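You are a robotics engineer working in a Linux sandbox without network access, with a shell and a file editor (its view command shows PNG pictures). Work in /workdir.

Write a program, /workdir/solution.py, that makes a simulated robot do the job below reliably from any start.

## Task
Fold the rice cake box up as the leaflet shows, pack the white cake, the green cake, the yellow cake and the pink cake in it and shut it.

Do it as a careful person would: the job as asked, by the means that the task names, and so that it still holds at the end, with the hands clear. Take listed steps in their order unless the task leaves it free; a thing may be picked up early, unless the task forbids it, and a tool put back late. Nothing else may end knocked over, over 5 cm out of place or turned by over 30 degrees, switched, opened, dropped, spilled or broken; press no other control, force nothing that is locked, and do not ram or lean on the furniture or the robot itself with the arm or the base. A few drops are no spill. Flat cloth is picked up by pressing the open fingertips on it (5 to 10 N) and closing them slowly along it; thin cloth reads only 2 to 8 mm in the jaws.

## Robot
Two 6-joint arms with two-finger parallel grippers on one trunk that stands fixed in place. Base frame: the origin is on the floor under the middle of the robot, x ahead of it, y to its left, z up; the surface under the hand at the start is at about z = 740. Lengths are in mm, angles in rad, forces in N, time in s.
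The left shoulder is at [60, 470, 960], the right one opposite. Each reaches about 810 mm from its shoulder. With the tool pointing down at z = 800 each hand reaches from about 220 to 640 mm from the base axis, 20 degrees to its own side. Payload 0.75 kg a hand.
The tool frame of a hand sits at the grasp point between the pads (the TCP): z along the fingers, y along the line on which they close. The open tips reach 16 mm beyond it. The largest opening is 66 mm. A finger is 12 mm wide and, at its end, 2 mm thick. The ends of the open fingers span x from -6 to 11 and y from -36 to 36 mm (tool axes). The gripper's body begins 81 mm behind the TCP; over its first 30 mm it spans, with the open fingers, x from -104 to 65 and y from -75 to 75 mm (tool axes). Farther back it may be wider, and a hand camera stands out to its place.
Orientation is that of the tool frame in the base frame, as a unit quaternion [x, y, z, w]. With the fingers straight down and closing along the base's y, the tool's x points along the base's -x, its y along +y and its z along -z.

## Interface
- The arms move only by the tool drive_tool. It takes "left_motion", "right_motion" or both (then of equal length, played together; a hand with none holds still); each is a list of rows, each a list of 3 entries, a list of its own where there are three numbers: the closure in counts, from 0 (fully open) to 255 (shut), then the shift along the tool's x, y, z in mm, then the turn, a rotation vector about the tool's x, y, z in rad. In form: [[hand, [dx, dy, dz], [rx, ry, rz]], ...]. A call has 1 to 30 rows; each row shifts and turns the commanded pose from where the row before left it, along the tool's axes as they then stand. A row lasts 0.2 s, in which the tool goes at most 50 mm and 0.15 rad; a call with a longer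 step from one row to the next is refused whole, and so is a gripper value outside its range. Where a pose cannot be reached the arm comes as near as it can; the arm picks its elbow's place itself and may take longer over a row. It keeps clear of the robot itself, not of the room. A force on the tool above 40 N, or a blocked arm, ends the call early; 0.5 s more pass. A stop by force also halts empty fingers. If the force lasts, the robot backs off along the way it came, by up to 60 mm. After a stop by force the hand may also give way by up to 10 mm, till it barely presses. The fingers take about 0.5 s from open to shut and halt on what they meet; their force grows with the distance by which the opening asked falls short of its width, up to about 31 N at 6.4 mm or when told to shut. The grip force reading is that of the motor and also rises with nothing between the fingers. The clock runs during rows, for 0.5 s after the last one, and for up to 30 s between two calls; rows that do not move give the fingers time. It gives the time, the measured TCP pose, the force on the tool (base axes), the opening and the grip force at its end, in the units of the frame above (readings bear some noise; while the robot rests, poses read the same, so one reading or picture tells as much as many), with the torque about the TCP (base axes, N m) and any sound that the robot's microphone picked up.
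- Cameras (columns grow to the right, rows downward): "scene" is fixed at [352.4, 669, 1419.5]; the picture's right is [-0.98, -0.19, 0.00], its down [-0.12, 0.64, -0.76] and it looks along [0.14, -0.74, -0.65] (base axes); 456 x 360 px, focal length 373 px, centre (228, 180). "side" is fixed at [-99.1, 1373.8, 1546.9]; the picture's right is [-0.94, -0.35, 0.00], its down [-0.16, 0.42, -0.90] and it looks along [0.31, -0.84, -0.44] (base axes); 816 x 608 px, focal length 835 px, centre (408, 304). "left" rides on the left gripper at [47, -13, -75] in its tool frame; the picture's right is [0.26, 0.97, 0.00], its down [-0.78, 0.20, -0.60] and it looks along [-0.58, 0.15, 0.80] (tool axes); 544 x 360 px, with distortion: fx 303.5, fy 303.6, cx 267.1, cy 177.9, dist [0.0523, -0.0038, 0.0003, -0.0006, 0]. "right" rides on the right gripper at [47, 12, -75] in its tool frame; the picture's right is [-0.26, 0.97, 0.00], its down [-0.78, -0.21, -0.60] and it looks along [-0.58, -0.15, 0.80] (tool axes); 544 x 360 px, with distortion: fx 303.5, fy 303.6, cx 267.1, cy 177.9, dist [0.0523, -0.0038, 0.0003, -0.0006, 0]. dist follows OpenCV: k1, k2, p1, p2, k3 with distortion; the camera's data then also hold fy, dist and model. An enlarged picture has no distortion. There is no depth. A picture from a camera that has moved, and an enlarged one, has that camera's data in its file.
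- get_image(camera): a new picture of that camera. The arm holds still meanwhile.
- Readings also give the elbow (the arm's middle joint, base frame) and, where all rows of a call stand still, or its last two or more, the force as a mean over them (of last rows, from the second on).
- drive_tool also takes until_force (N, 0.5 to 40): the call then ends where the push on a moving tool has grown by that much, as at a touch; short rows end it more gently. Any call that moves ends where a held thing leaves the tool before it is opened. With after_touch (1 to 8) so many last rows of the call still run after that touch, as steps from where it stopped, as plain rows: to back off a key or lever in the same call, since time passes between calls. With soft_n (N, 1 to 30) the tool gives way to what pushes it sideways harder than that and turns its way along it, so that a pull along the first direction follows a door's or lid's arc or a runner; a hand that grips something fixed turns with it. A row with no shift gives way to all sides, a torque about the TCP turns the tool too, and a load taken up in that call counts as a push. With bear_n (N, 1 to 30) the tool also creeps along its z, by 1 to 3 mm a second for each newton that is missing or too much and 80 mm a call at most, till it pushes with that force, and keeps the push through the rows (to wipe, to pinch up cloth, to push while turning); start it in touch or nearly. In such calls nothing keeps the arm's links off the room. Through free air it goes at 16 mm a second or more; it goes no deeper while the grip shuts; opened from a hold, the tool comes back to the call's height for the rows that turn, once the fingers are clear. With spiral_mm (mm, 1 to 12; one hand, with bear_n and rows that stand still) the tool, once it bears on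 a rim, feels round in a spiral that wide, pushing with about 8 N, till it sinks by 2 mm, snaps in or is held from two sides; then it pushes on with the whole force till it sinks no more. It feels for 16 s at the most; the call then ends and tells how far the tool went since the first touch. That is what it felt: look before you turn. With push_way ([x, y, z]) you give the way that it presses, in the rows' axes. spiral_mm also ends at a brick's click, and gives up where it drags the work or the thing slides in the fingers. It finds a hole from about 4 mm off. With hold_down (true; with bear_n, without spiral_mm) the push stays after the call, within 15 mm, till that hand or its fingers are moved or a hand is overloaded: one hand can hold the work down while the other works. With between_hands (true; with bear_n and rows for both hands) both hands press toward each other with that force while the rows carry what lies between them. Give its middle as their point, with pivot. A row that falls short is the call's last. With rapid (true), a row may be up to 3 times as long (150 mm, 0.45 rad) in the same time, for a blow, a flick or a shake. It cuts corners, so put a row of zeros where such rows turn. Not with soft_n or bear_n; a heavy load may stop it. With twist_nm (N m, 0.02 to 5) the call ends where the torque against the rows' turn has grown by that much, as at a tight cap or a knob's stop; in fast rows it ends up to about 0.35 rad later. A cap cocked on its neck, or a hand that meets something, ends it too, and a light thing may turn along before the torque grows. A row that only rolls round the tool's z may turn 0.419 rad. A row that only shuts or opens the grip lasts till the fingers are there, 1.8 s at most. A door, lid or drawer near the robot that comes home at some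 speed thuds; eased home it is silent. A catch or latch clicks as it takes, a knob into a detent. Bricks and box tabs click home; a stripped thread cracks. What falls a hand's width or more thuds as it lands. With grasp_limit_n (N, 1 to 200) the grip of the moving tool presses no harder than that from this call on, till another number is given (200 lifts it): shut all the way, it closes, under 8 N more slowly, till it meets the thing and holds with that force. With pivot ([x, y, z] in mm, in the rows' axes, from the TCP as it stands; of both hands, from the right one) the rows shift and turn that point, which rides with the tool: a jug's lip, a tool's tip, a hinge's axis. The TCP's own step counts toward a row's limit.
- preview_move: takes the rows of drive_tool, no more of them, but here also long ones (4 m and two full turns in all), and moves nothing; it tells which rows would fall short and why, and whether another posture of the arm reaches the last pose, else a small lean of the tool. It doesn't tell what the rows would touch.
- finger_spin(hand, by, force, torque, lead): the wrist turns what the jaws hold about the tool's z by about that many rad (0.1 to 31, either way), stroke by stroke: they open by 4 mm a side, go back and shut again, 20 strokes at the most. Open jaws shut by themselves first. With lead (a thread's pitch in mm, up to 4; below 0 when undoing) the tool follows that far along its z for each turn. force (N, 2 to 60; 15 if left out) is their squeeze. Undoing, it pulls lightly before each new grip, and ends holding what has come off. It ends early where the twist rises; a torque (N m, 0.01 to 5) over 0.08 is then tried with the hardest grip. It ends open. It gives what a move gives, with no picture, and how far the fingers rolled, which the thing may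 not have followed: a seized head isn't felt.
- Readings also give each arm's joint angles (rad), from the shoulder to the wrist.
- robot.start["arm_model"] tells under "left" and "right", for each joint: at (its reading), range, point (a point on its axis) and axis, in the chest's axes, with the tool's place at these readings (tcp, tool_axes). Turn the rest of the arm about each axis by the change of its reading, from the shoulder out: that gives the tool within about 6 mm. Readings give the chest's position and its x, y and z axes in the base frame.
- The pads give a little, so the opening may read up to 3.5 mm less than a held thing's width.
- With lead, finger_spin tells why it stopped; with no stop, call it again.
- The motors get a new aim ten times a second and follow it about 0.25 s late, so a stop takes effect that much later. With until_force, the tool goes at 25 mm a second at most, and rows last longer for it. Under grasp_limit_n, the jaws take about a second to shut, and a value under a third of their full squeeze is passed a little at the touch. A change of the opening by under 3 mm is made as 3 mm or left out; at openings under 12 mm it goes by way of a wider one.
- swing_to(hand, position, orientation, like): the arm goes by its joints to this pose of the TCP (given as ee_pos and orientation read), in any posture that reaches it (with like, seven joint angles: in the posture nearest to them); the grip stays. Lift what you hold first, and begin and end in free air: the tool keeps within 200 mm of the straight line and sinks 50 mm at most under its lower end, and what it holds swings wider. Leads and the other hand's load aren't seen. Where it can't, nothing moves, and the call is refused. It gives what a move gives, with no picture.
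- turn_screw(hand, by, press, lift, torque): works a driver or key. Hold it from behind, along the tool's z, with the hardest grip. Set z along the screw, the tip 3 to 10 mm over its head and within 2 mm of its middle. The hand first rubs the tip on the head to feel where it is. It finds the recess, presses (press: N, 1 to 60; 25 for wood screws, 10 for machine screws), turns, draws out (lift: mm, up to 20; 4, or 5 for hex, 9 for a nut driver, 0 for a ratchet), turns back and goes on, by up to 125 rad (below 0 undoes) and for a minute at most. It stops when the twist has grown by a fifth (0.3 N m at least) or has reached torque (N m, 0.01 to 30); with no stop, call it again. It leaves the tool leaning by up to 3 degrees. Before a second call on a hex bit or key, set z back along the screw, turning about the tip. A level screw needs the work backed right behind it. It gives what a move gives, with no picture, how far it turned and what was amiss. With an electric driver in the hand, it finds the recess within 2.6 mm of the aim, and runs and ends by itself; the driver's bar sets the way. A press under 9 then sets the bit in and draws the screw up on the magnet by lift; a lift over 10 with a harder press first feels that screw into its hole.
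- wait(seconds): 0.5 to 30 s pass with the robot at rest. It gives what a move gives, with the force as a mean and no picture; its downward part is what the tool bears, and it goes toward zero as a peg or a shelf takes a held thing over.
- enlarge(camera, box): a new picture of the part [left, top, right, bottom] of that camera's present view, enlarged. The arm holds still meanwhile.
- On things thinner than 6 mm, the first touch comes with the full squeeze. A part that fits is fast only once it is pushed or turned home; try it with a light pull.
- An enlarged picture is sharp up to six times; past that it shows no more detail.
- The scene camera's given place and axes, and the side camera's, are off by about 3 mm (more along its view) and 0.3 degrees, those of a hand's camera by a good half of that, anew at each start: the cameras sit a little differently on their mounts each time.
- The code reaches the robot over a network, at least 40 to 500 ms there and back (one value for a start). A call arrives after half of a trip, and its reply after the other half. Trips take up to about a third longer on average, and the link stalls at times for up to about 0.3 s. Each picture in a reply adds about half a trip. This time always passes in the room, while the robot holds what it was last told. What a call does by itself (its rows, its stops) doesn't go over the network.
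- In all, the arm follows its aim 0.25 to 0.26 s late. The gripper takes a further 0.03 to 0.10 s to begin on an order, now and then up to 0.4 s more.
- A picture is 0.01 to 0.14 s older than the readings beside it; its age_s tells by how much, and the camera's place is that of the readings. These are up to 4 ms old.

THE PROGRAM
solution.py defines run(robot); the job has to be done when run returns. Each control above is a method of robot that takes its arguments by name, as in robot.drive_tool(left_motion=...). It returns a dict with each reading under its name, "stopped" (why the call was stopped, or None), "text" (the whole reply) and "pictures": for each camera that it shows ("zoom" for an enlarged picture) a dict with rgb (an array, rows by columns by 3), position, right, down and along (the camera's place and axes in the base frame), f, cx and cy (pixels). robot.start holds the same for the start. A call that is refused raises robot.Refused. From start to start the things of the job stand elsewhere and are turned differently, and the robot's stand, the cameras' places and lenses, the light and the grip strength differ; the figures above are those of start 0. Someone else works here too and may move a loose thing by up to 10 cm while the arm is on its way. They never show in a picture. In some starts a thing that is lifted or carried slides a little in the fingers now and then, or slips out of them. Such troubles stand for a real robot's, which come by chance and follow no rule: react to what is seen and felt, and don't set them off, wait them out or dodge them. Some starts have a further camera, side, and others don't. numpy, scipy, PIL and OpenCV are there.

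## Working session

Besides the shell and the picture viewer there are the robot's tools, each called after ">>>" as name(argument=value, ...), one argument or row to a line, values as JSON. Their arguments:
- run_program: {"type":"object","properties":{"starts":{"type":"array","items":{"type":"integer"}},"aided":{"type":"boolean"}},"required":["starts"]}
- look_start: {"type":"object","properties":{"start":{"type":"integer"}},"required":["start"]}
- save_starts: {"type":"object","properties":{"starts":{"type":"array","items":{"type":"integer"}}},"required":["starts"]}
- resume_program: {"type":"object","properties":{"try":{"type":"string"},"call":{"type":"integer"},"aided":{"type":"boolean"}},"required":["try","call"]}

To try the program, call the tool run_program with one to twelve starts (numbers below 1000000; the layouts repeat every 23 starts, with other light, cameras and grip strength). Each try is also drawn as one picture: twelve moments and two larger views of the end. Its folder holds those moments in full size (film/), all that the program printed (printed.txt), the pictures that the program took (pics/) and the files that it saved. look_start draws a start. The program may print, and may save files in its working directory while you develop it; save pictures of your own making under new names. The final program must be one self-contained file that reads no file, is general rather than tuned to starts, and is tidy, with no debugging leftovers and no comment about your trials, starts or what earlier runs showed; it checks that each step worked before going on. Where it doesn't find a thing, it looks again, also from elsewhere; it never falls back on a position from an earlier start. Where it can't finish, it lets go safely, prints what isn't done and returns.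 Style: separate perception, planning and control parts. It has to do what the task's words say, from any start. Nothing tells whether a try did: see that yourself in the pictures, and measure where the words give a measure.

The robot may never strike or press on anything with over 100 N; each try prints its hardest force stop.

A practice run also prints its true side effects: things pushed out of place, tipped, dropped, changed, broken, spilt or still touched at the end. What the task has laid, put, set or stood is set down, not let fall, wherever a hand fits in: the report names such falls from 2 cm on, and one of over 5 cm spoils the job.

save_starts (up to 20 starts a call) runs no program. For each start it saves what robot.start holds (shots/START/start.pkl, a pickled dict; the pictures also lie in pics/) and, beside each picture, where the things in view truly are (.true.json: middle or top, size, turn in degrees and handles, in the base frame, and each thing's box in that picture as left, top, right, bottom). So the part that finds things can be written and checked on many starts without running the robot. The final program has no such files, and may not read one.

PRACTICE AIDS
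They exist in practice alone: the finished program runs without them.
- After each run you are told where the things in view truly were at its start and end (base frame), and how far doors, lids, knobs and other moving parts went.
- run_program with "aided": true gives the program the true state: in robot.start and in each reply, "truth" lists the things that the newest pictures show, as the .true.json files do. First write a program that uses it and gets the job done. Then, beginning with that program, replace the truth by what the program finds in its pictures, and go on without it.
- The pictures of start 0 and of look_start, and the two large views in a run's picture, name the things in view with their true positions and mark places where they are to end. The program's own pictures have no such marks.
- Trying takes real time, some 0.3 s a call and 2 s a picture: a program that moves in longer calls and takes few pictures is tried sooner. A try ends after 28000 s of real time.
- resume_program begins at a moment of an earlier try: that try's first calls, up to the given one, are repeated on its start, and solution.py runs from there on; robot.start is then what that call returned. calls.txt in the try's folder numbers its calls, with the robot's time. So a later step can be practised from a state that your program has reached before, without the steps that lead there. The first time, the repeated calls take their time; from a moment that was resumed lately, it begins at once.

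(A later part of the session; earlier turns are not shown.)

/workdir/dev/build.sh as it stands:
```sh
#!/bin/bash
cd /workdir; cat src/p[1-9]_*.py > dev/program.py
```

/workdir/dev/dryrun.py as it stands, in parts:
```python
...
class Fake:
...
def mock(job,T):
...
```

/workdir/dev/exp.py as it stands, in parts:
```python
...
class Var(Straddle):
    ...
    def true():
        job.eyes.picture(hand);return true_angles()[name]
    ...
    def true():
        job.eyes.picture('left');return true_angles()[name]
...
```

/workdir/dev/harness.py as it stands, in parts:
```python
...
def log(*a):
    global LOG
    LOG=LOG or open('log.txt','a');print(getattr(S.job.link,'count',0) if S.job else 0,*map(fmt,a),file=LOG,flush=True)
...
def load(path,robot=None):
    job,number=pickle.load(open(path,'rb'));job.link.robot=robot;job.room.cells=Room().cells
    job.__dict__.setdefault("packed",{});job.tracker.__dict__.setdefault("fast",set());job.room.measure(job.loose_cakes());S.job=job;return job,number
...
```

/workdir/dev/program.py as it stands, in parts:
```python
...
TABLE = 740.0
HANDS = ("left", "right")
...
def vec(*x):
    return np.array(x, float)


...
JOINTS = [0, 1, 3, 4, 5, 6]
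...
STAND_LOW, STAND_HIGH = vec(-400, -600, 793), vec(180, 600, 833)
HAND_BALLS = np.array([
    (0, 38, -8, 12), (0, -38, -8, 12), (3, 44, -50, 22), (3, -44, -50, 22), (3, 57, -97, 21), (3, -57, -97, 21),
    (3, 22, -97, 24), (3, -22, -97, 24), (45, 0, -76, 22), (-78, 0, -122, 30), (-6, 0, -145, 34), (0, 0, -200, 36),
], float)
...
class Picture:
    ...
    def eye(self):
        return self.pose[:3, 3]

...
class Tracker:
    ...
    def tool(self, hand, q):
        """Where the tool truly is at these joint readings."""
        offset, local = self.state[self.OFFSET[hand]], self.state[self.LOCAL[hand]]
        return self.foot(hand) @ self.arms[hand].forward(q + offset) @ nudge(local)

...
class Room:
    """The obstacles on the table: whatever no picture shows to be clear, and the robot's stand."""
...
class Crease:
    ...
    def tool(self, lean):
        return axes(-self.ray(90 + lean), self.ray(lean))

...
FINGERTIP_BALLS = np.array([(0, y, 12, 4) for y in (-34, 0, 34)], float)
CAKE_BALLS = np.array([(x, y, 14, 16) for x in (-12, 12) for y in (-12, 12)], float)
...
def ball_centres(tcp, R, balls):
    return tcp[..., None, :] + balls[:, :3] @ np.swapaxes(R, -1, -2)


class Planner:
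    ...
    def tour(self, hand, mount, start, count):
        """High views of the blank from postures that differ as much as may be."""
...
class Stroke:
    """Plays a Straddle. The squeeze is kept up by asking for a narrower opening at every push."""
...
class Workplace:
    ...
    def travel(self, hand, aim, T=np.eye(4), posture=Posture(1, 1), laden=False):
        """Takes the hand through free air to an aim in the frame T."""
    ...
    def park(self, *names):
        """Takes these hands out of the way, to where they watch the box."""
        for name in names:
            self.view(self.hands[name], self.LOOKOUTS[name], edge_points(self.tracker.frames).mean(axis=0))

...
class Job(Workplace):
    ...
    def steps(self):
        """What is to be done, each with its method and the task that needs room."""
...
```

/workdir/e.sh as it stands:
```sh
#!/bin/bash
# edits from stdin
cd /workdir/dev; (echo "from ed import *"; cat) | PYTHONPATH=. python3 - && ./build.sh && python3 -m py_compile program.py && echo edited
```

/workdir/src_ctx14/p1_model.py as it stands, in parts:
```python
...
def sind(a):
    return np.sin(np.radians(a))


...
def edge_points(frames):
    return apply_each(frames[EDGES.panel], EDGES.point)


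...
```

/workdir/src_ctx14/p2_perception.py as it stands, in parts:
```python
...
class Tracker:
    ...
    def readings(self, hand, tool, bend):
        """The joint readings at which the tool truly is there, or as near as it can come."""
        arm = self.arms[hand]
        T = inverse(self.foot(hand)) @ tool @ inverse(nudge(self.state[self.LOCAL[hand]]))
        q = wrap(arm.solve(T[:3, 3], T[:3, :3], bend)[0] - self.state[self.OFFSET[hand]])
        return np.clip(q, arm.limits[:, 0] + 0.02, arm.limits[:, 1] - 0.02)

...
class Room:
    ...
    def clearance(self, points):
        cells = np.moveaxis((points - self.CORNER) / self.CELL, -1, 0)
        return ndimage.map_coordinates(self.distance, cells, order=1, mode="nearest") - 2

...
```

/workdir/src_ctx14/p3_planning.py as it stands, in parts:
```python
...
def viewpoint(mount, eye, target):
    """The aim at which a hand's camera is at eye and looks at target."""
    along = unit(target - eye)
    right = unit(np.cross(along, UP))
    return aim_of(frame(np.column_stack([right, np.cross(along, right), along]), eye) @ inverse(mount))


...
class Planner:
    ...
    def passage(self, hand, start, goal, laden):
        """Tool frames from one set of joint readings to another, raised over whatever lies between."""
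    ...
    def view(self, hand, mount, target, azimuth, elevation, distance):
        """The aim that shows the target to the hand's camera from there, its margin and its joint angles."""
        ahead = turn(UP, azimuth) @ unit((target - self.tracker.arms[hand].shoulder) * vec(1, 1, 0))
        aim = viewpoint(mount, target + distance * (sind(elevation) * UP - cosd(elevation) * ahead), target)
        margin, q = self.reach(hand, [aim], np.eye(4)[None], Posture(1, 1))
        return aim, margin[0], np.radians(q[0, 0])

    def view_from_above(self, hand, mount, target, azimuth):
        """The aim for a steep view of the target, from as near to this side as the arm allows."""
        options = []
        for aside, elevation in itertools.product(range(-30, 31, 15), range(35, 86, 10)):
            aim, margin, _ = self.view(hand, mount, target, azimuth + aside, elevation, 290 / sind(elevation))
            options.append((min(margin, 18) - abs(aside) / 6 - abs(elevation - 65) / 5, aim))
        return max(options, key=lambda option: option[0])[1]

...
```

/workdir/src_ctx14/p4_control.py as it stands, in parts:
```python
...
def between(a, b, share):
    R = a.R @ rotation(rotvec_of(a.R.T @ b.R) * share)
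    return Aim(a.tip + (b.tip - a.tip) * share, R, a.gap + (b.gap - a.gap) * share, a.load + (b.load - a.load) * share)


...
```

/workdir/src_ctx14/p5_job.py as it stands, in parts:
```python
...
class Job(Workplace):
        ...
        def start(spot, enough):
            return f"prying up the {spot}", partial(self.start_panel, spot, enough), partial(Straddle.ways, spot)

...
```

```bash
cd /workdir; grep -c "robot's body" runs/083_*/log.txt runs/088_*/log.txt | tr '\n' ' '; echo; sed -n 150,324p src/p1_model.py; ls shots | tr '\n' ' '
```

```text
runs/083_start46/log.txt:0 runs/083_start47/log.txt:0 runs/083_start48/log.txt:0 runs/083_start49/log.txt:0 runs/083_start50/log.txt:0 runs/083_start51/log.txt:0 runs/083_start52/log.txt:0 runs/083_start53/log.txt:0 runs/083_start54/log.txt:0 runs/083_start55/log.txt:0 runs/083_start56/log.txt:1 runs/083_start57/log.txt:8 runs/088_start58/log.txt:36 runs/088_start59/log.txt:0 runs/088_start60/log.txt:6 runs/088_start61/log.txt:1 runs/088_start62/log.txt:0 runs/088_start63/log.txt:10 runs/088_start64/log.txt:36 runs/088_start65/log.txt:0 runs/088_start66/log.txt:2 runs/088_start67/log.txt:3 runs/088_start68/log.txt:0 runs/088_start70/log.txt:0 
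    add("flap", "lid", (283.5, 0), (0, -1), both_ways([(283.5, 77.2), (324.3, 66)]), (3,))
    side = [(-78.2, 86.5), (-78.2, 135.8), (78.2, 135.8), (78.2, 86.5)]
    front_ear = [(-78.2, 89.7), (-138.2, 89.7), (-138.2, 123.8), (-118, 134), (-78.2, 134)]
    back_ear = [(78.2, 89.7), (134.5, 89.7), (134.5, 124), (114.7, 134), (78.2, 134)]
    wing = [(137.3, 82), (139, 90), (144, 98.5), (153, 106.5), (166, 115), (182, 123.6), (260.5, 123.6), (276.5, 82)]
    for sign, word in ((1, "left"), (-1, "right")):
        mirror, wall = vec(1, sign), word + " side"
        add(wall, "base", (0, sign * 86.5), (sign, 0), side * mirror, (0, 2, 3))
        add(word + " front ear", wall, (-78.2, 0), (0, 1), front_ear * mirror, (4,))
        add(word + " back ear", wall, (78.2, 0), (0, -1), back_ear * mirror, (4,))
        add(word + " wing", "lid", (0, sign * 82), (sign, 0), wing * mirror, (7,))
    return panels


PANELS = box_panels()
NAMES = list(PANELS)
HINGES = NAMES[1:]


def edge_samples(spacing=5.0):
    """Points along the cut edges (parent -1) and along each panel's own crease."""
    rows = []
    for index, panel in enumerate(PANELS.values()):
        starts, ends = panel.outline, np.roll(panel.outline, -1, axis=0)
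        winding = np.sign(np.sum(starts[:, 0] * ends[:, 1] - starts[:, 1] * ends[:, 0]))
        for i, (a, b) in enumerate(zip(starts, ends)):
            length, along = np.linalg.norm(b - a), vec(*unit(b - a), 0)
            off_hinge = np.linalg.norm(np.cross(vec(*(a + b) / 2, CARD / 2) - panel.pivot, panel.axis))
            crease = i in panel.creases
            if length < 6 or (crease and (panel.parent is None or off_hinge > 0.1)):
                continue
            count = max(1, int(length / spacing))
            for j in range(count):
                point = vec(*a, CARD / 2) + along * (1.5 + (length - 3) * (j + 0.5) / count)
                parent = NAMES.index(panel.parent) if crease else -1
                rows.append((index, parent, point, along, winding * np.cross(along, UP)))
    return Edges(*map(np.array, zip(*rows)))


def hangs_on(name, hinge):
    return name == hinge or (name != "base" and hangs_on(PANELS[name].parent, hinge))


EDGES = edge_samples()
MOVED_BY = np.array([[hangs_on(name, hinge) for hinge in HINGES] for name in NAMES], float)


def panel_frames(base, angles):
    """The frame of every panel, in the order of NAMES."""
    frames = {"base": base}
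    for name in HINGES:
        panel = PANELS[name]
        frames[name] = frames[panel.parent] @ about(turn(panel.axis, angles.get(name, 0.0)), panel.pivot)
    return np.array(list(frames.values()))


def edge_points(frames):
    return apply_each(frames[EDGES.panel], EDGES.point)


def in_polygon(polygon, points):
    a, b = polygon, np.roll(polygon, -1, axis=0)
    x, y = points[:, :1], points[:, 1:2]
    rise = np.where(np.abs(b[:, 1] - a[:, 1]) < 1e-9, 1e-9, b[:, 1] - a[:, 1])
    crossings = ((a[:, 1] > y) != (b[:, 1] > y)) & (x < a[:, 0] + (y - a[:, 1]) * (b[:, 0] - a[:, 0]) / rise)
    return crossings.sum(axis=1) % 2 == 1


def face_points(frames, spacing=10):
    """Points all over the box: along its edges and on a grid across its panels."""
    grid = np.mgrid[-190:330:spacing, -135:136:spacing, 3:4].reshape(3, -1).T
    faces = [apply(T, grid[in_polygon(panel.outline, grid)]) for T, panel in zip(frames, PANELS.values())]
    return np.vstack([edge_points(frames), *faces])


def first_hit(frames, eye, points, own):
    """Where each ray from the eye first meets a panel other than its own; 1 is at the point."""
    nearest = np.full(len(points), np.inf)
    for index, panel in enumerate(PANELS.values()):
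        to_panel = inverse(frames[index])
        start = apply(to_panel, eye)
        rays = apply(to_panel, points) - start
        t = (CARD / 2 - start[2]) / np.where(np.abs(rays[:, 2]) < 1e-9, 1e-9, rays[:, 2])
        hit = (t > 0) & (own != index) & in_polygon(panel.outline, start[:2] + t[:, None] * rays[:, :2])
        nearest[hit] = np.minimum(nearest[hit], t[hit])
    return nearest


def silhouette(eye, frames):
    """The edge samples that stand out against the table or against a panel well behind them."""
    R = frames[EDGES.panel, :3, :3]
    point = edge_points(frames)
    along, outward = (np.einsum("nij,nj->ni", R, d) for d in (EDGES.along, EDGES.outward))
    distance = np.linalg.norm(eye - point, axis=1)
    across = unit(np.cross(along, eye - point))
    across *= np.sign(dot(across, outward))[:, None]
    into_parent = np.einsum("nij,nj->ni", frames[EDGES.parent, :3, :3], EDGES.outward)
    cut = EDGES.parent < 0
    folded_away = (dot(into_parent, across) < -0.15) & (dot(outward, across) > 0.15)
    corner = R[:, :, 2] * np.sign(dot(R[:, :, 2], across))[:, None]
    shift = CARD / 2 * np.where(cut[:, None], corner, across)
    point = point + shift
    inside, beside, beyond = (first_hit(frames, eye, point + across * d, EDGES.panel) for d in (-1, 2.5, 6))
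    keep = (cut | folded_away) & ((inside - 1) * distance > -5) & ((beside - 1) * distance > 8)
    local = EDGES.point + np.einsum("nji,nj->ni", R, shift)
    free = np.isinf(beside) & np.isinf(beyond)
    return Silhouette(*(a[keep] for a in (EDGES.panel, local, point, along, across, free)))


# ======================================================================================
# Model of the arms
# ======================================================================================

JOINTS = [0, 1, 3, 4, 5, 6]
TIP = vec(0, 0, 16)
OPEN = 66.0
STAND_LOW, STAND_HIGH = vec(-400, -600, 793), vec(180, 600, 833)
HAND_BALLS = np.array([
    (0, 38, -8, 12), (0, -38, -8, 12), (3, 44, -50, 22), (3, -44, -50, 22), (3, 57, -97, 21), (3, -57, -97, 21),
    (3, 22, -97, 24), (3, -22, -97, 24), (45, 0, -76, 22), (-78, 0, -122, 30), (-6, 0, -145, 34), (0, 0, -200, 36),
], float)


def wrap(angle):
    return (angle + np.pi) % (2 * np.pi) - np.pi


class Arm:
    """Kinematics of one arm: a waist, two links and a spherical wrist."""

    def __init__(self, model, chest):
        self.limits = np.array(model["range"])[JOINTS]
        self.points = np.array(model["point"])[JOINTS] + chest
        self.axes = unit(np.array(model["axis"])[JOINTS])
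        self.tool = frame(Rotation.from_matrix(np.array(model["tool_axes"]).T).as_matrix(), model["tcp"] + chest)
        self.tool, self.points, self.axes = self.chain(-np.array(model["at"])[JOINTS])
        self.shoulder, self.sense = self.points[1], np.sign(self.axes[0, 2])
        upper = self.points[2] - self.shoulder
        self.upper, self.crank = np.linalg.norm(upper), np.arctan2(upper[0], upper[2])
        self.fore = np.linalg.norm(self.points[4] - self.points[2])
        self.hand = np.linalg.norm(self.tool[:3, 3] - self.points[4])

    def chain(self, q):
        """The tool frame, and a point on and the direction of every joint axis."""
        T, points, directions = np.eye(4), [], []
        for point, axis, angle in zip(self.points, self.axes, q):
            points.append(apply(T, point))
            directions.append(T[:3, :3] @ axis)
            T = T @ about(rotation(axis * angle), point)
        return T @ self.tool, np.array(points), np.array(directions)

    def forward(self, q):
        return self.chain(q)[0]

    def solve(self, tcp, R, bend):
        """Joint angles for any array of poses, with the wrist bent one way (+1) or the other (-1).

        Also gives the reach to spare and the middle of the forearm.
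        """
        wrist = tcp - R[..., 2] * self.hand - self.shoulder
        distance = np.linalg.norm(wrist, axis=-1)
        waist = np.arctan2(wrist[..., 1], wrist[..., 0])
        line = np.arccos(wrist[..., 2] / distance)
        excess = self.upper ** 2 - self.fore ** 2
        upper = line - np.arccos(np.clip((distance ** 2 + excess) / (2 * self.upper * distance), -1, 1))
        fore = line + np.arccos(np.clip((distance ** 2 - excess) / (2 * self.fore * distance), -1, 1))
        y = np.stack([-np.sin(waist), np.cos(waist), np.zeros_like(waist)], axis=-1)
        z = np.stack([np.cos(waist) * np.sin(fore), np.sin(waist) * np.sin(fore), np.cos(fore)], axis=-1)
        M = np.stack([np.cross(y, z), y, z], axis=-2) @ R
        roll = np.arctan2(bend * M[..., 1, 2], bend * M[..., 0, 2])
        pitch = bend * np.arccos(np.clip(M[..., 2, 2], -1, 1))
        twist = np.arctan2(bend * M[..., 2, 1], -bend * M[..., 2, 0])
        lift = upper - self.crank
        q = np.stack([self.sense * waist, lift, fore - lift, self.sense * roll, pitch, self.sense * twist], axis=-1)
        return q, self.upper + self.fore - distance, self.shoulder + wrist - z * self.fore / 3
0 1 10 11 12 13 14 15 16 17 18 19 2 20 21 22 23 24 25 26 27 28 29 3 30 31 32 33 34 35 36 37 38 39 4 5 6 7 8 9 
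```

```bash
cd /workdir/dev; for r in 083_start56 083_start57 088_start58 088_start60 088_start61 088_start63 088_start66 088_start67; do echo "# $r"; grep -E "=====|robot's body" ../runs/$r/log.txt | grep -B1 "body" | cut -c1-60 | awk '{print $1,$2,$3,$4}' | tr '\n' ';' | cut -c1-400; echo; done
cat > t1.py <<'E'
from harness import *
np.set_printoptions(suppress=True,precision=0,linewidth=200)
job,_=load(glob.glob('/workdir/runs/088_start64/stage18*')[0])
print(np.degrees(job.tracker.arms['right'].limits.T))
h=job.hands['right']
aim=job.planner.view_from_above('right',job.eyes.mounts['right'],vec(320,-134,TABLE),0)
h.frame=np.eye(4);h.flip=1
g=h.readings(aim,1);print(np.degrees(h.servo.q),np.degrees(g),aim.tip)
aim=viewpoint(job.eyes.mounts['right'],job.LOOKOUTS['right'],edge_points(job.tracker.frames).mean(axis=0));print('park',np.degrees(h.readings(aim,1)),aim.tip)
for t in job.planner.passage('right',h.servo.q,g,False): print(t[:3,3],np.degrees(job.tracker.readings('right',t,1)))
E
python3 t1.py
```

```text
# 083_start56
0 ===== 0 finding;22 >> left hand;

# 083_start57
0 ===== 0 finding;5 >> left hand;--   ;650 ===== 18 packing;654 >> right hand;664 >> right hand;674 >> right hand;684 >> right hand;694 >> right hand;704 >> right hand;714 >> right hand;

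# 088_start58
626 ===== 18 packing;633 >> right hand;634 >> right hand;635 >> right hand;648 >> right hand;649 >> right hand;650 >> right hand;664 STOP stopped in;665 >> right hand;670 >> right hand;671 >> right hand;672 >> right hand;674 >> right hand;675 >> right hand;676 >> right hand;681 >> right hand;682 >> right hand;683 >> right hand;687 >> right hand;688 >> right hand;689 >> right hand;691 >> right hand

# 088_start60
0 ===== 0 finding;5 >> left hand;6 >> left hand;7 >> left hand;42 >> right hand;43 >> right hand;44 >> right hand;

# 088_start61
692 ===== 21 packing;696 >> right hand;

# 088_start63
747 ===== 18 packing;751 >> right hand;752 >> right hand;753 >> right hand;755 >> right hand;756 >> right hand;757 >> right hand;762 >> right hand;--   ;804 ===== 20 packing;809 >> right hand;810 >> right hand;811 >> right hand;

# 088_start66
763 ===== 19 packing;767 >> right hand;768 >> right hand;

# 088_start67
750 ===== 20 packing;755 >> right hand;756 >> right hand;757 >> right hand;

[[-175. -104.    2. -175. -105. -175.]
 [ 175.   70.  178.  175.  126.  175.]]
[ 26.  -1. 147. 131.  73.   7.] [  75.  -15.  152. -109.   37.  -64.] [ 258. -182.  945.]
park [ 23.   2. 143. 119.  81.  11.] [ 303. -166. 1031.]
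[ 314. -185. 1029.] [ 26.  -2. 147. 130.  73.   7.]
[ 297. -178. 1022.] [ 27.  -2. 147. 126.  73.   6.]
[ 280. -172. 1014.] [ 28.  -2. 147. 121.  72.   5.]
[ 263. -168. 1006.] [ 29.  -2. 147. 117.  71.   3.]
[ 246. -165.  997.] [ 30.  -3. 147. 112.  71.   2.]
[ 230. -164.  988.] [ 30.  -3. 147. 108.  70.   1.]
[ 213. -165.  979.] [ 31.  -3. 147. 103.  69.  -1.]
[ 198. -167.  970.] [ 32.  -3. 147.  99.  69.  -2.]
[ 184. -170.  961.] [ 33.  -4. 148.  94.  68.  -3.]
[ 170. -175.  951.] [ 34.  -4. 148.  90.  67.  -5.]
[ 157. -181.  942.] [ 35.  -4. 148.  85.  67.  -6.]
[ 146. -188.  933.] [ 36.  -4. 148.  81.  66.  -7.]
[ 135. -196.  924.] [ 37.  -5. 148.  76.  65.  -9.]
[ 126. -205.  916.] [ 38.  -5. 148.  72.  64. -10.]
[ 118. -214.  907.] [ 39.  -5. 148.  67.  64. -11.]
[ 112. -224.  899.] [ 40.  -5. 148.  63.  63. -13.]
[ 107. -235.  891.] [ 41.  -6. 148.  58.  62. -14.]
[ 103. -246.  884.] [ 41.  -6. 148.  54.  62. -16.]
[ 101. -257.  877.] [ 42.  -6. 148.  49.  61. -17.]
[ 100. -268.  870.] [ 43.  -6. 149.  45.  60. -18.]
[ 100. -279.  864.] [ 44.  -7. 149.  40.  60. -20.]
[ 102. -290.  859.] [ 45.  -7. 149.  35.  59. -21.]
[ 105. -300.  854.] [ 46.  -7. 149.  31.  58. -22.]
[ 109. -310.  850.] [ 47.  -8. 149.  26.  58. -24.]
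[ 115. -319.  847.] [ 48.  -8. 149.  22.  57. -25.]
[ 121. -327.  844.] [ 49.  -8. 149.  17.  56. -26.]
[ 128. -335.  842.] [ 50.  -8. 149.  13.  56. -28.]
[ 136. -341.  840.] [ 51.  -9. 149.   8.  55. -29.]
[ 145. -347.  839.] [ 52.  -9. 149.   4.  54. -30.]
[ 154. -352.  839.] [ 53.  -9. 149.  -1.  54. -32.]
[ 163. -355.  839.] [ 53.  -9. 150.  -5.  53. -33.]
[ 173. -358.  840.] [ 54. -10. 150. -10.  52. -34.]
[ 183. -359.  842.] [ 55. -10. 150. -14.  51. -36.]
[ 193. -359.  844.] [ 56. -10. 150. -19.  51. -37.]
[ 203. -358.  847.] [ 57. -10. 150. -23.  50. -39.]
[ 213. -355.  850.] [ 58. -11. 150. -28.  49. -40.]
[ 222. -352.  854.] [ 59. -11. 150. -32.  49. -41.]
[ 231. -347.  858.] [ 60. -11. 150. -37.  48. -43.]
[ 240. -342.  863.] [ 61. -11. 150. -41.  47. -44.]
[ 247. -335.  868.] [ 62. -12. 150. -46.  47. -45.]
[ 254. -328.  874.] [ 63. -12. 150. -50.  46. -47.]
[ 260. -319.  879.] [ 64. -12. 151. -55.  45. -48.]
[ 265. -310.  885.] [ 65. -13. 151. -60.  45. -49.]
[ 269. -301.  892.] [ 65. -13. 151. -64.  44. -51.]
[ 272. -290.  898.] [ 66. -13. 151. -69.  43. -52.]
[ 274. -280.  904.] [ 67. -13. 151. -73.  43. -53.]
[ 274. -269.  911.] [ 68. -14. 151. -78.  42. -55.]
[ 274. -257.  917.] [ 69. -14. 151. -82.  41. -56.]
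[ 272. -246.  923.] [ 70. -14. 151. -87.  41. -57.]
[ 269. -234.  929.] [ 71. -14. 151. -91.  40. -59.]
[ 265. -223.  935.] [ 72. -15. 151. -96.  39. -60.]
[ 260. -212.  941.] [  73.  -15.  151. -100.   38.  -62.]
[ 254. -201.  947.] [  74.  -15.  152. -105.   38.  -63.]
[ 247. -190.  952.] [  75.  -15.  152. -109.   37.  -64.]
[ 247. -190.  952.] [  75.  -15.  152. -109.   37.  -64.]
```

```bash
cd /workdir; for r in runs/083_* runs/088_* runs/07*; do [ -f $r/log.txt ] && sed -n '/===== 18/,/===== 22/p' $r/log.txt | grep -E "STOP|heard" | cut -c1-170 | sed "s|^|$r |"; done | head -20; sed -n '/===== 18/,/===== 19/p' runs/088_start58/log.txt | grep -v "robot's body" | cut -c1-200; python3 - <<'E'
import json
t=json.load(open('/workdir/shots/18/pics/000_scene.true.json')) if False else None
import glob
print(glob.glob('/workdir/shots/18/*')+glob.glob('/workdir/shots/18/pics/*'))
E
```

```text
runs/088_start58 664 STOP stopped in row 7 (right hand): the force on the tool passed its limit at 51 N (the readings are from after the stop) (hand on the robot's body); the c [[0.0, -0.
runs/088_start58 702 STOP stopped in row 3 (right hand): the force on the tool passed its limit at 55 N (the readings are from after the stop) (hand on the robot's body); the c [[1.0, -0.
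runs/088_start65 701 STOP stopped in row 9 (right hand): the held thing left the tool; the commanded pose is now the measured one [[0.0, 0.0, -1.0], [0.0, -0.0, 0.0]]
626 ===== 18 packing the white cake t=1007 cpu=85
629 look lr 265/391 [334 187 69] err[2.0 1.0 -0.0] T=81(72) wL=93(93) wR=88(85)
632 cake white 1 140 466 -114 y0 f12 s0.93 err 2 -2 0 y-3 t0
632 route [334 187 69] -> [306 159 81] 3 1s
632 reach Slide m=22 l-1+1
638 look lr 42/44 [333 186 69] err[1.0 -0.0 -0.0] T=81(72) I=99(106)
641 gripped l A/B [-75 10.6 26.2] [-83 10.6 26.0] gap 8.3 F [-1.3 -1.0 3.6] q [57, 31, 101, -2, 49, 36] 29.9
647 look lr 50/51 [313 158 80] err[1.0 0.0 0.0] T=81(73) I=99(106)
647 route [313 158 80] -> [301 153 83] 3 2s
647 reach Slide m=22 l-1+1
653 look lr 52/54 [313 158 80] err[1.0 0.0 0.0] T=81(73) I=99(106)
656 gripped l A/B [-74 8.2 27.4] [-82 8.2 27.3] gap 8.3 F [-2.3 -2.7 7.9] q [60, 35, 94, -2, 52, 50] 30.1
662 look lr 52/56 [303 150 82] err[1.0 -0.0 -1.0] T=81(73) I=99(106)
667 look lr 160/203 [302 149 83] err[0.0 -1.0 -0.0] T=81(73) B=29(30) wR=84(85)
669 look lr 160/211 [302 148 83] err[0.0 -2.0 -0.0] T=81(73)
673 cake white 1 140 none true [464.0, -113.0, 767.0] 93.0 t0
680 cake white 4 330 466 -114 y3 f12 s0.85 err 2 -2 0 y0 t0
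684 cake white 1 40 none true [464.0, -113.0, 767.0] 93.0 t0
686 look lr 158/207 [302 148 83] err[0.0 -2.0 -0.0] T=81(73)
690 cake white 1 140 none true [464.0, -113.0, 767.0] 93.0 t0
697 cake white 4 330 466 -114 y3 f12 s0.85 err 2 -2 0 y0 t0
701 cake white 1 40 none true [464.0, -113.0, 767.0] 93.0 t0
707 look lr 183/234 [302 149 83] err[0.0 -1.0 -0.0] T=81(73)
709 look lr 179/240 [302 149 83] err[0.0 -1.0 -0.0] T=81(73)
711 cake white 1 140 466 -114 y3 f12 s0.93 err 2 -2 0 y0 t0
714 cake white 1 40 468 -114 y3 f12 s0.88 err 4 -0 0 y0 t0
717 gripped r A/B [1.6 -23.6 12.5] [1.5 26.1 12.6] gap 49.7 F [-2.6 -3.1 3.4] q [50, 40, 94, -50, 33, 91] 5.2
721 look lr 136/242 [302 148 83] err[0.0 -2.0 -0.0] T=81(73) I=99(106)
728 look lr 166/300 [300 148 82] err[1.0 -1.0 0.0] T=81(73) I=99(106)
730 cake white 2 40 271 185 y-9 f3 s0.85 err 3 -2 0 y-2 t0
730 ===== 19 packing the green cake t=1131 cpu=97
['/workdir/shots/18/start.pkl', '/workdir/shots/18/pics', '/workdir/shots/18/pics/000_scene.png', '/workdir/shots/18/pics/000_left.json', '/workdir/shots/18/pics/000_left.png', '/workdir/shots/18/pics/000_side.true.json', '/workdir/shots/18/pics/000_scene.json', '/workdir/shots/18/pics/000_scene.true.json', '/workdir/shots/18/pics/000_right.true.json', '/workdir/shots/18/pics/000_right.png', '/workdir/shots/18/pics/000_left.true.json', '/workdir/shots/18/pics/000_side.json', '/workdir/shots/18/pics/000_right.json', '/workdir/shots/18/pics/000_side.png']
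```

```bash
cd /workdir; python3 - <<'E'
import json,glob
for s in (18,2):
    seen={}
    for f in glob.glob(f'shots/{s}/pics/*.true.json'):
        t=json.load(open(f)); t=t['things'] if isinstance(t,dict) else t
        for x in t:
            if 'rice cake box ' not in x['name']: seen[x['name']]={k:v for k,v in x.items() if k in('centre','size','yaw','top')}
    for k,v in seen.items(): print(s,k,v)
E
cat dev/dryrun.py; sed -n '/===== 1[89]/,/===== 2[01]/p' runs/088_start65/log.txt | grep -B3 -A8 "held thing" | cut -c1-180
```

```text
18 rice cake box {'centre': [308.0, 280.0, 741.0], 'size': [173.0, 163.0, 3.0], 'yaw': -104.0}
18 white cake {'centre': [313.0, -112.0, 767.0], 'size': [50.0, 48.0, 30.0], 'yaw': -12.0}
18 green cake {'centre': [408.0, -129.0, 767.0], 'size': [50.0, 48.0, 30.0], 'yaw': -4.0}
18 yellow cake {'centre': [329.0, -18.0, 767.0], 'size': [50.0, 48.0, 30.0], 'yaw': -16.0}
18 pink cake {'centre': [424.0, -34.0, 767.0], 'size': [50.0, 48.0, 30.0], 'yaw': -8.0}
18 cake board {'centre': [369.0, -73.0, 746.0], 'size': [220.0, 220.0, 12.0], 'yaw': -10.0}
2 rice cake box {'centre': [321.0, 238.0, 741.0], 'size': [173.0, 163.0, 3.0], 'yaw': -89.0}
2 white cake {'centre': [445.0, -125.0, 767.0], 'size': [50.0, 48.0, 30.0], 'yaw': 112.0}
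2 green cake {'centre': [406.0, -37.0, 767.0], 'size': [50.0, 48.0, 30.0], 'yaw': 120.0}
2 yellow cake {'centre': [357.0, -164.0, 767.0], 'size': [50.0, 48.0, 30.0], 'yaw': 108.0}
2 pink cake {'centre': [318.0, -76.0, 767.0], 'size': [50.0, 48.0, 30.0], 'yaw': 116.0}
2 cake board {'centre': [381.0, -101.0, 746.0], 'size': [220.0, 220.0, 12.0], 'yaw': 114.0}
"""kinematic stand-in for the robot: checks the program's logic and the planner"""
from harness import *
from t_perc import truth
import program as P
class Fake:
    class Refused(Exception): pass
    def __init__(s,st):
        s.start=st;s.r={k:v for k,v in st.items() if k!='pictures'};s.rows=0
        s.arms={h:Arm(st['arm_model'][h],np.array(st['chest position'])) for h in HANDS}
        s.T={h:s.arms[h].forward(np.array(st[h+'_joint angles'])[JOINTS]) for h in HANDS}
    def set(s,h,T,bend=None):
        q0=np.array(s.r[h+'_joint angles'])[JOINTS];q=wrap(s.arms[h].solve(T[:3,3],T[:3,:3],bend or np.sign(q0[4]))[0]);s.T[h]=T
        if bend is None and np.abs(q-q0).max()>.45: log('!! jump',h,np.degrees(q0),np.degrees(q))
        s.r[h+'_joint angles']=np.insert(q,2,0);s.r[h+'_ee_pos']=T[:3,3];s.r[h+'_orientation']=Rotation.from_matrix(T[:3,:3]).as_quat()
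    def drive_tool(s,**k):
        for h in HANDS:
            for g,d,r in k.get(h+'_motion',[]):
                s.set(h,s.T[h]@nudge(np.r_[d,r]));s.r[h+'_finger_gap']=49. if k.get('grasp_limit_n')==3 else 66*(1-g/255);s.r[h+'_grip_force']=7.
        n=max(len(k.get(h+'_motion',[])) for h in HANDS);s.r['time_s']+=.2*n+.8;s.r['stopped']=None;s.r['text']='';return dict(s.r)
    def swing_to(s,hand,position,orientation,like):
        s.set(hand,frame(Rotation.from_quat(orientation).as_matrix(),position),np.sign(like[5]));return dict(s.r)
def mock(job,T):
    def track(pictures,guesses=({},)):
        for n,(a,sp) in guesses[0].items(): job.tracker.assume_angle(n,a,1)
        return True
    job.eyes.track=track;job.eyes.picture=lambda *a,**k:None
    def find(name,pictures,centre,reach,floor_at):
        if job.inside(*centre[:2]): return Cake(*centre[:2],0,743,1)
        t=T[name+' cake'];return Cake(*t['centre'][:2],t['yaw'],752,1)
    job.eyes.find_cake=find
if __name__=='__main__':
    P.Stroke.fold=lambda s,t:t;P.STIFFNESS=P.STIFFNESS*1e6;P.FRICTION=P.FRICTION*0
    os.makedirs('/workdir/t/dry',exist_ok=True);os.chdir('/workdir/t/dry');open('log.txt','w')
    for a in sys.argv[1:]:
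        if a.isdigit():
            n=int(a);st=pickle.load(open(f'/workdir/shots/{n}/start.pkl','rb'));T=truth(n);robot=Fake(st);job=S.job=Job(robot)
            pics=list(job.eyes.fixed.values());job.eyes.search(pics,vec(400,100),270,np.arange(-40,90,5))
            for h in HANDS:
                p=Picture(h,st['pictures'][h],job.link.joints(h));job.eyes.track([p]);pics.append(p)
            mock(job,T);job.cakes={c:job.eyes.find_cake(c,0,(0,0),0,0) for c in CAKES}
            job.room.carve(job.eyes.views(pics),job.tracker.frames,list(job.cakes.values()));room_picture(job);job.park(*HANDS)
            log('tour',[len(job.planner.tour(h,job.eyes.mounts[h],job.hands[h].servo.q,40)) for h in HANDS])
        else:
            job,_=load(glob.glob(f'/workdir/runs/{a}/stage01*')[0]);r=job.link.reading;robot=Fake.__new__(Fake);robot.r=dict(r);robot.arms=job.tracker.arms
            robot.T={h:job.hands[h].servo.command for h in HANDS};job.link.robot=robot
            for h in job.hands.values(): h.sag*=0
            mock(job,{c+' cake':dict(centre=k[:2],yaw=k.yaw) for c,k in job.cakes.items()})
        steps=job.steps();log('#####',a,place_of(job.tracker.box))
        for number,(what,step,_) in list(enumerate(steps))[1:]:
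            job.agenda=[task for _,_,task in steps[number:] if task];log('=',what)
            try: step()
            except Failure as e: log('FAIL',e);break
        log('t',robot.r['time_s'])
        pickle.dump((job.tracker,job.room.heights),open(f'/tmp/end_{a}.pkl','wb'))
693 cake green 1 140 350 -203 y-6 f12 s0.96 err 0 -1 0 y2 t0
696 cake green 1 40 350 -202 y-9 f12 s0.91 err 0 0 0 y-1 t0
699 gripped r A/B [1.3 -24.9 13.5] [1.4 25.5 13.5] gap 50.4 F [-1.9 -2.6 1.0] q [52, 24, 120, -37, 32, 86] 1.8
701 STOP stopped in row 9 (right hand): the held thing left the tool; the commanded pose is now the measured one [[0.0, 0.0, -1.0], [0.0, -0.0, 0.0]]
706 look lr 220/270 [326 115 64] err[-1.0 2.0 1.0]
708 look lr 218/270 [327 115 64] err[-0.0 2.0 1.0] Fl=68(72)
711 cake green 1 140 344 -137 y6 f12 s0.96 err -0 -1 0 y0 t0
714 cake green 1 40 344 -135 y6 f12 s0.92 err -0 1 0 y0 t0
717 gripped r A/B [2.8 -23.5 12.9] [2.9 26.2 13.1] gap 49.7 F [-0.8 -1.1 2.1] q [57, 29, 111, -32, 32, 72] 3.7
721 look lr 241/294 [326 115 64] err[-1.0 2.0 1.0]
728 look lr 280/360 [326 114 64] err[-1.0 1.0 1.0]
730 cake green 2 40 281 108 y60 f3 s0.77 err -1 3 0 y-4 t0
```

```bash
cd /workdir/dev; cat > t_pass.py <<'E'
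"""clearances along all free moves of a dry run, survey included"""
from dryrun import *
import program as P
P.Stroke.fold=lambda s,t:t;P.STIFFNESS=P.STIFFNESS*1e6;P.FRICTION=P.FRICTION*0
os.makedirs('/workdir/t/dry',exist_ok=True);os.chdir('/workdir/t/dry');open('log.txt','w')
BALLS=np.vstack([HAND_BALLS,FINGERTIP_BALLS]);rec=[]
old=Fake.set
def set_(s,h,T,bend=None):
    old(s,h,T,bend);T=S.job.tracker.tool(h,np.array(s.r[h+'_joint angles'])[JOINTS]);b=ball_centres(T[:3,3],T[:3,:3],BALLS)
    own=(np.linalg.norm(b[:,:2]-s.arms[h].shoulder[:2],axis=1)-BALLS[:,3]).min()
    stand=(np.linalg.norm(b-np.clip(b,STAND_LOW,STAND_HIGH),axis=1)-BALLS[:,3]).min()
    rec.append((own,stand,(b[:,2]-BALLS[:,3]).min()-TABLE,(b[:,0]+BALLS[:,3]).max(),abs(np.degrees(s.r[h+'_joint angles'][4]))))
Fake.set=set_
def report(tag):
    r=np.array(rec);rec.clear();return f"{tag} own {r[:,0].min():4.0f} stand {r[:,1].min():4.0f} low {r[:,2].min():4.0f} far {r[:,3].max():4.0f} roll {r[:,4].max():4.0f} n {len(r):4d} |"
for a in sys.argv[1:]:
    n=int(a.split('start')[1]);out=a
    def fresh():
        job,_=load(glob.glob(f'/workdir/runs/{a}/stage01*')[0]);r=job.link.reading;robot=Fake.__new__(Fake);robot.r=dict(r);robot.arms=job.tracker.arms
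        robot.T={h:job.hands[h].servo.command for h in HANDS};job.link.robot=robot
        for h in job.hands.values(): h.sag*=0
        mock(job,{c+' cake':dict(centre=k[:2],yaw=k.yaw) for c,k in job.cakes.items()});return job,robot
    job,robot=fresh();job.room=job.planner.room=Room();counts=[]
    for name,hand in job.hands.items():
        job.park(name);tour=job.planner.tour(name,job.eyes.mounts[name],hand.servo.q,4);counts.append(len(tour))
        for aim in tour: job.travel(hand,aim)
        job.park(name)
    for turned in(-35,35): job.view_from_above(np.mean([c[:2] for c in job.cakes.values()],axis=0),turned)
    out+=report(f' tour{counts}')
    job,robot=fresh();steps=job.steps()
    for number,(what,step,_) in list(enumerate(steps))[1:]:
        job.agenda=[task for _,_,task in steps[number:] if task];log('=',what)
        try: step()
        except Failure as e: out+=f' FAIL {number}';break
    print(out+report(''),flush=True)
E
nproc; R="083_start46 083_start48 083_start56 083_start57 088_start58 088_start60 088_start63 088_start64"; time (echo $R | tr ' ' '\n' | xargs -P 4 -n 1 python3 t_pass.py)
```

```text
2
083_start46 tour[4, 4] own  142 stand   14 low   23 far  610 roll  115 n  581 | own  102 stand   12 low   -5 far  628 roll  146 n 3508 |
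083_start48 tour[4, 4] own  144 stand   12 low   20 far  490 roll  119 n  414 | own  123 stand   10 low   -4 far  675 roll  150 n 3712 |
083_start57 tour[4, 4] own   76 stand   13 low   13 far  546 roll  113 n  411 | own  134 stand   -4 low   -5 far  677 roll  150 n 3692 |
088_start58 tour[4, 4] own   90 stand   15 low   27 far  553 roll  133 n  523 | own   90 stand   -4 low   -4 far  692 roll  148 n 3705 |
088_start60 tour[4, 4] own   97 stand   12 low   26 far  598 roll  111 n  570 | own  111 stand   12 low   -5 far  659 roll  142 n 3465 |
088_start63 tour[4, 4] own  138 stand   14 low   90 far  485 roll  126 n  363 | own  100 stand   -5 low   -5 far  645 roll  144 n 3620 |
088_start64 tour[4, 4] own   73 stand   11 low   14 far  513 roll  118 n  638 | own  106 stand   -5 low   -5 far  683 roll  152 n 3701 |Traceback (most recent call last):
  File "/workdir/dev/t_pass.py", line 23, in <module>
    job,robot=fresh();job.room=job.planner.room=Room();counts=[]
              ~~~~~^^
  File "/workdir/dev/t_pass.py", line 19, in fresh
    job,_=load(glob.glob(f'/workdir/runs/{a}/stage01*')[0]);r=job.link.reading;robot=Fake.__new__(Fake);robot.r=dict(r);robot.arms=job.tracker.arms
               ~~~~~~~~~~~~~~~~~~~~~~~~~~~~~~~~~~~~~~~~^^^
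IndexError: list index out of range

real	1m16.979s
user	2m25.201s
sys	0m3.611s
```

```bash
cd /workdir; ./e.sh <<'E'
between(p3,'    def passage(self, hand, start, goal, laden):','        balls = np.vstack([HAND_BALLS, CAKE_BALLS if laden','''    def passage(self, hand, start, goal, laden):
        """Tool frames from one set of joint readings to another, raised over whatever lies between."""
        tools = np.array([self.tracker.tool(hand, q) for q in joint_path(start, goal)])
''')
sub(p3,'''clear = (np.minimum.reduce([box, self.room.clearance(points), points[..., 2] - TABLE]) - balls[:, 3]).min(axis=2)
''','''clear = np.minimum.reduce([box, self.room.clearance(points) - 8, points[..., 2] - TABLE])
        clear = (clear - balls[:, 3]).min(axis=2)
''')
sub(p3,'''class Planner:
''','''def joint_path(start, goal):
    """Joint readings from start to goal. The wrist straightens while the forearm rolls, or the hand would swing wide."""
    share = np.linspace(0, 1, int(np.abs(goal - start).max() / 0.08) + 2)
    path, roll = start + share[:, None] * (goal - start), np.clip(abs(goal[3] - start[3]), 0.01, 2.7)
    pointing = (1 - share) * abs(start[4]) + share * abs(goal[4]) * np.exp(1j * roll)
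    if roll > 0.8:
        path[:, 3::2] = start[3::2] + np.angle(pointing)[:, None] / roll * (goal - start)[3::2]
        path[:, 4] = np.sign(goal[4]) * np.maximum(np.abs(pointing), min(0.3, abs(start[4]), abs(goal[4])))
    return path


class Planner:
''')
sub(p3,'''aim, margin, _ = self.view(hand, mount, target, azimuth + aside, elevation, 290 / sind(elevation))
            options.append((min(margin, 18) - abs(aside) / 6 - abs(elevation - 65) / 5, aim))''','''aim, margin, q = self.view(hand, mount, target, azimuth + aside, elevation, 290 / sind(elevation))
            options.append((min(margin, 18) - abs(aside) / 6 - abs(elevation - 65) / 5 - 6 * max(0, abs(q[3]) - 1), aim))''')
sub(p3,'if margin > 14 and z > TABLE + 150 and 260','if margin > 14 and abs(q[3]) < 1.6 and z > TABLE + 150 and 260')
sub(p2,'''self.heights = np.zeros(self.SHAPE[:2])''','''self.heights = np.full(self.SHAPE[:2], self.UNSEEN)''')
sub(p2,'''    EDGE = 210.0
''','''    EDGE, UNSEEN = 210.0, 110.0
''')
E
cd dev; R="083_start46 083_start48 083_start57 088_start58 088_start60 088_start63 088_start64"; time (echo $R | tr ' ' '\n' | xargs -P 2 -n 1 python3 t_pass.py)
```

```text
edited
083_start46 tour[4, 4] own  149 stand   68 low  122 far  540 roll  115 n  647 | own  120 stand   12 low   -5 far  628 roll  146 n 3599 |
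083_start48 tour[4, 4] own  144 stand   55 low  122 far  506 roll  119 n  544 | own  129 stand   17 low   -4 far  675 roll  150 n 3817 |
083_start57 tour[4, 4] own  146 stand   30 low  122 far  554 roll  113 n  469 | own  146 stand   27 low   -5 far  677 roll  150 n 3706 |
088_start58 tour[4, 4] own   90 stand   52 low  122 far  526 roll  133 n  664 | own   90 stand    6 low   -4 far  692 roll  148 n 3864 |
088_start60 tour[4, 4] own  149 stand   52 low  124 far  551 roll  111 n  614 | own  138 stand   16 low   -5 far  659 roll  142 n 3643 |
088_start63 tour[4, 3] own  140 stand   59 low  122 far  543 roll  126 n  431 | own  127 stand   11 low   -5 far  645 roll  144 n 3702 |
088_start64 tour[4, 2] own  140 stand   31 low  123 far  536 roll  118 n  541 | own  126 stand   16 low   -5 far  683 roll  152 n 3913 |
real	1m21.073s
user	2m21.771s
sys	0m2.647s
```

```bash
cd /workdir/dev; sed -i 's/    rec.append((own,stand/    if own<118 or stand<14: log("near",h,int(own),int(stand),T[:3,3],np.degrees(s.r[h+"_joint angles"]).round(),[f.name for f in traceback.extract_stack()[-9:-4]])\n    rec.append((own,stand/' t_pass.py; python3 t_pass.py 088_start58; grep -E "near|=" ../t/dry/log.txt | grep -B1 near | awk 'NR%3==1' | cut -c1-200 | head -50
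```

```text
088_start58 tour[4, 4] own   90 stand   52 low  122 far  526 roll  133 n  664 | own   90 stand    6 low   -4 far  692 roll  148 n 3864 |
47 near left 90 116 [335 398 996] [-15.0 -34 0.0 159 92 47 47] ['travel', 'pass_to', 'go', 'drive', '<lambda>']
47 near left 113 136 [355 393 983] [-7.0 -30 0.0 154 86 36 43] ['travel', 'pass_to', 'go', 'drive', '<lambda>']
56 near left 114 123 [339 378 940] [6.0 -28.0 0.0 155 68 21.0 32] ['travel', 'pass_to', 'go', 'drive', '<lambda>']
56 near left 109 132 [339 381 949] [2.0 -29.0 0.0 156 77 26.0 37] ['travel', 'pass_to', 'go', 'drive', '<lambda>']
56 near left 102 122 [339 387 966] [-5.0 -31 0.0 157 84 34 42] ['travel', 'pass_to', 'go', 'drive', '<lambda>']
57 near left 95 117 [337 394 983] [-11.0 -33 0.0 158 89 42 45] ['travel', 'pass_to', 'go', 'drive', '<lambda>']
57 near left 90 115 [334 399 996] [-16.0 -34 0.0 159 91 48 46] ['travel', 'pass_to', 'go', 'drive', '<lambda>']
48 near left 90 116 [335 398 996] [-15.0 -34 0.0 159 92 47 47] ['travel', 'pass_to', 'go', 'drive', '<lambda>']
--
236 near right 424 12 [249 58 823] [68 35 0.0 92 14.0 25.0 -66] ['work_on_front', 'tuck', 'go', 'drive', '<lambda>']
261 near right 424 12 [249 58 823] [68 35 0.0 92 14.0 25.0 -66] ['work_on_front', 'tuck', 'go', 'drive', '<lambda>']
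286 near right 424 12 [249 58 823] [68 35 0.0 92 14.0 25.0 -66] ['work_on_front', 'tuck', 'go', 'drive', '<lambda>']
311 near right 424 12 [249 58 823] [68 35 0.0 92 14.0 25.0 -66] ['work_on_front', 'tuck', 'go', 'drive', '<lambda>']
336 near right 424 12 [249 58 823] [68 35 0.0 92 14.0 25.0 -66] ['work_on_front', 'tuck', 'go', 'drive', '<lambda>']
451 near right 541 13 [270 180 774] [69 63 0.0 47 16.0 40 -22.0] ['set_down', 'lay_down', 'go', 'drive', '<lambda>']
452 near right 541 11 [270 181 771] [69 63 0.0 47 16.0 40 -22.0] ['_', 'grip', 'go', 'drive', '<lambda>']
```

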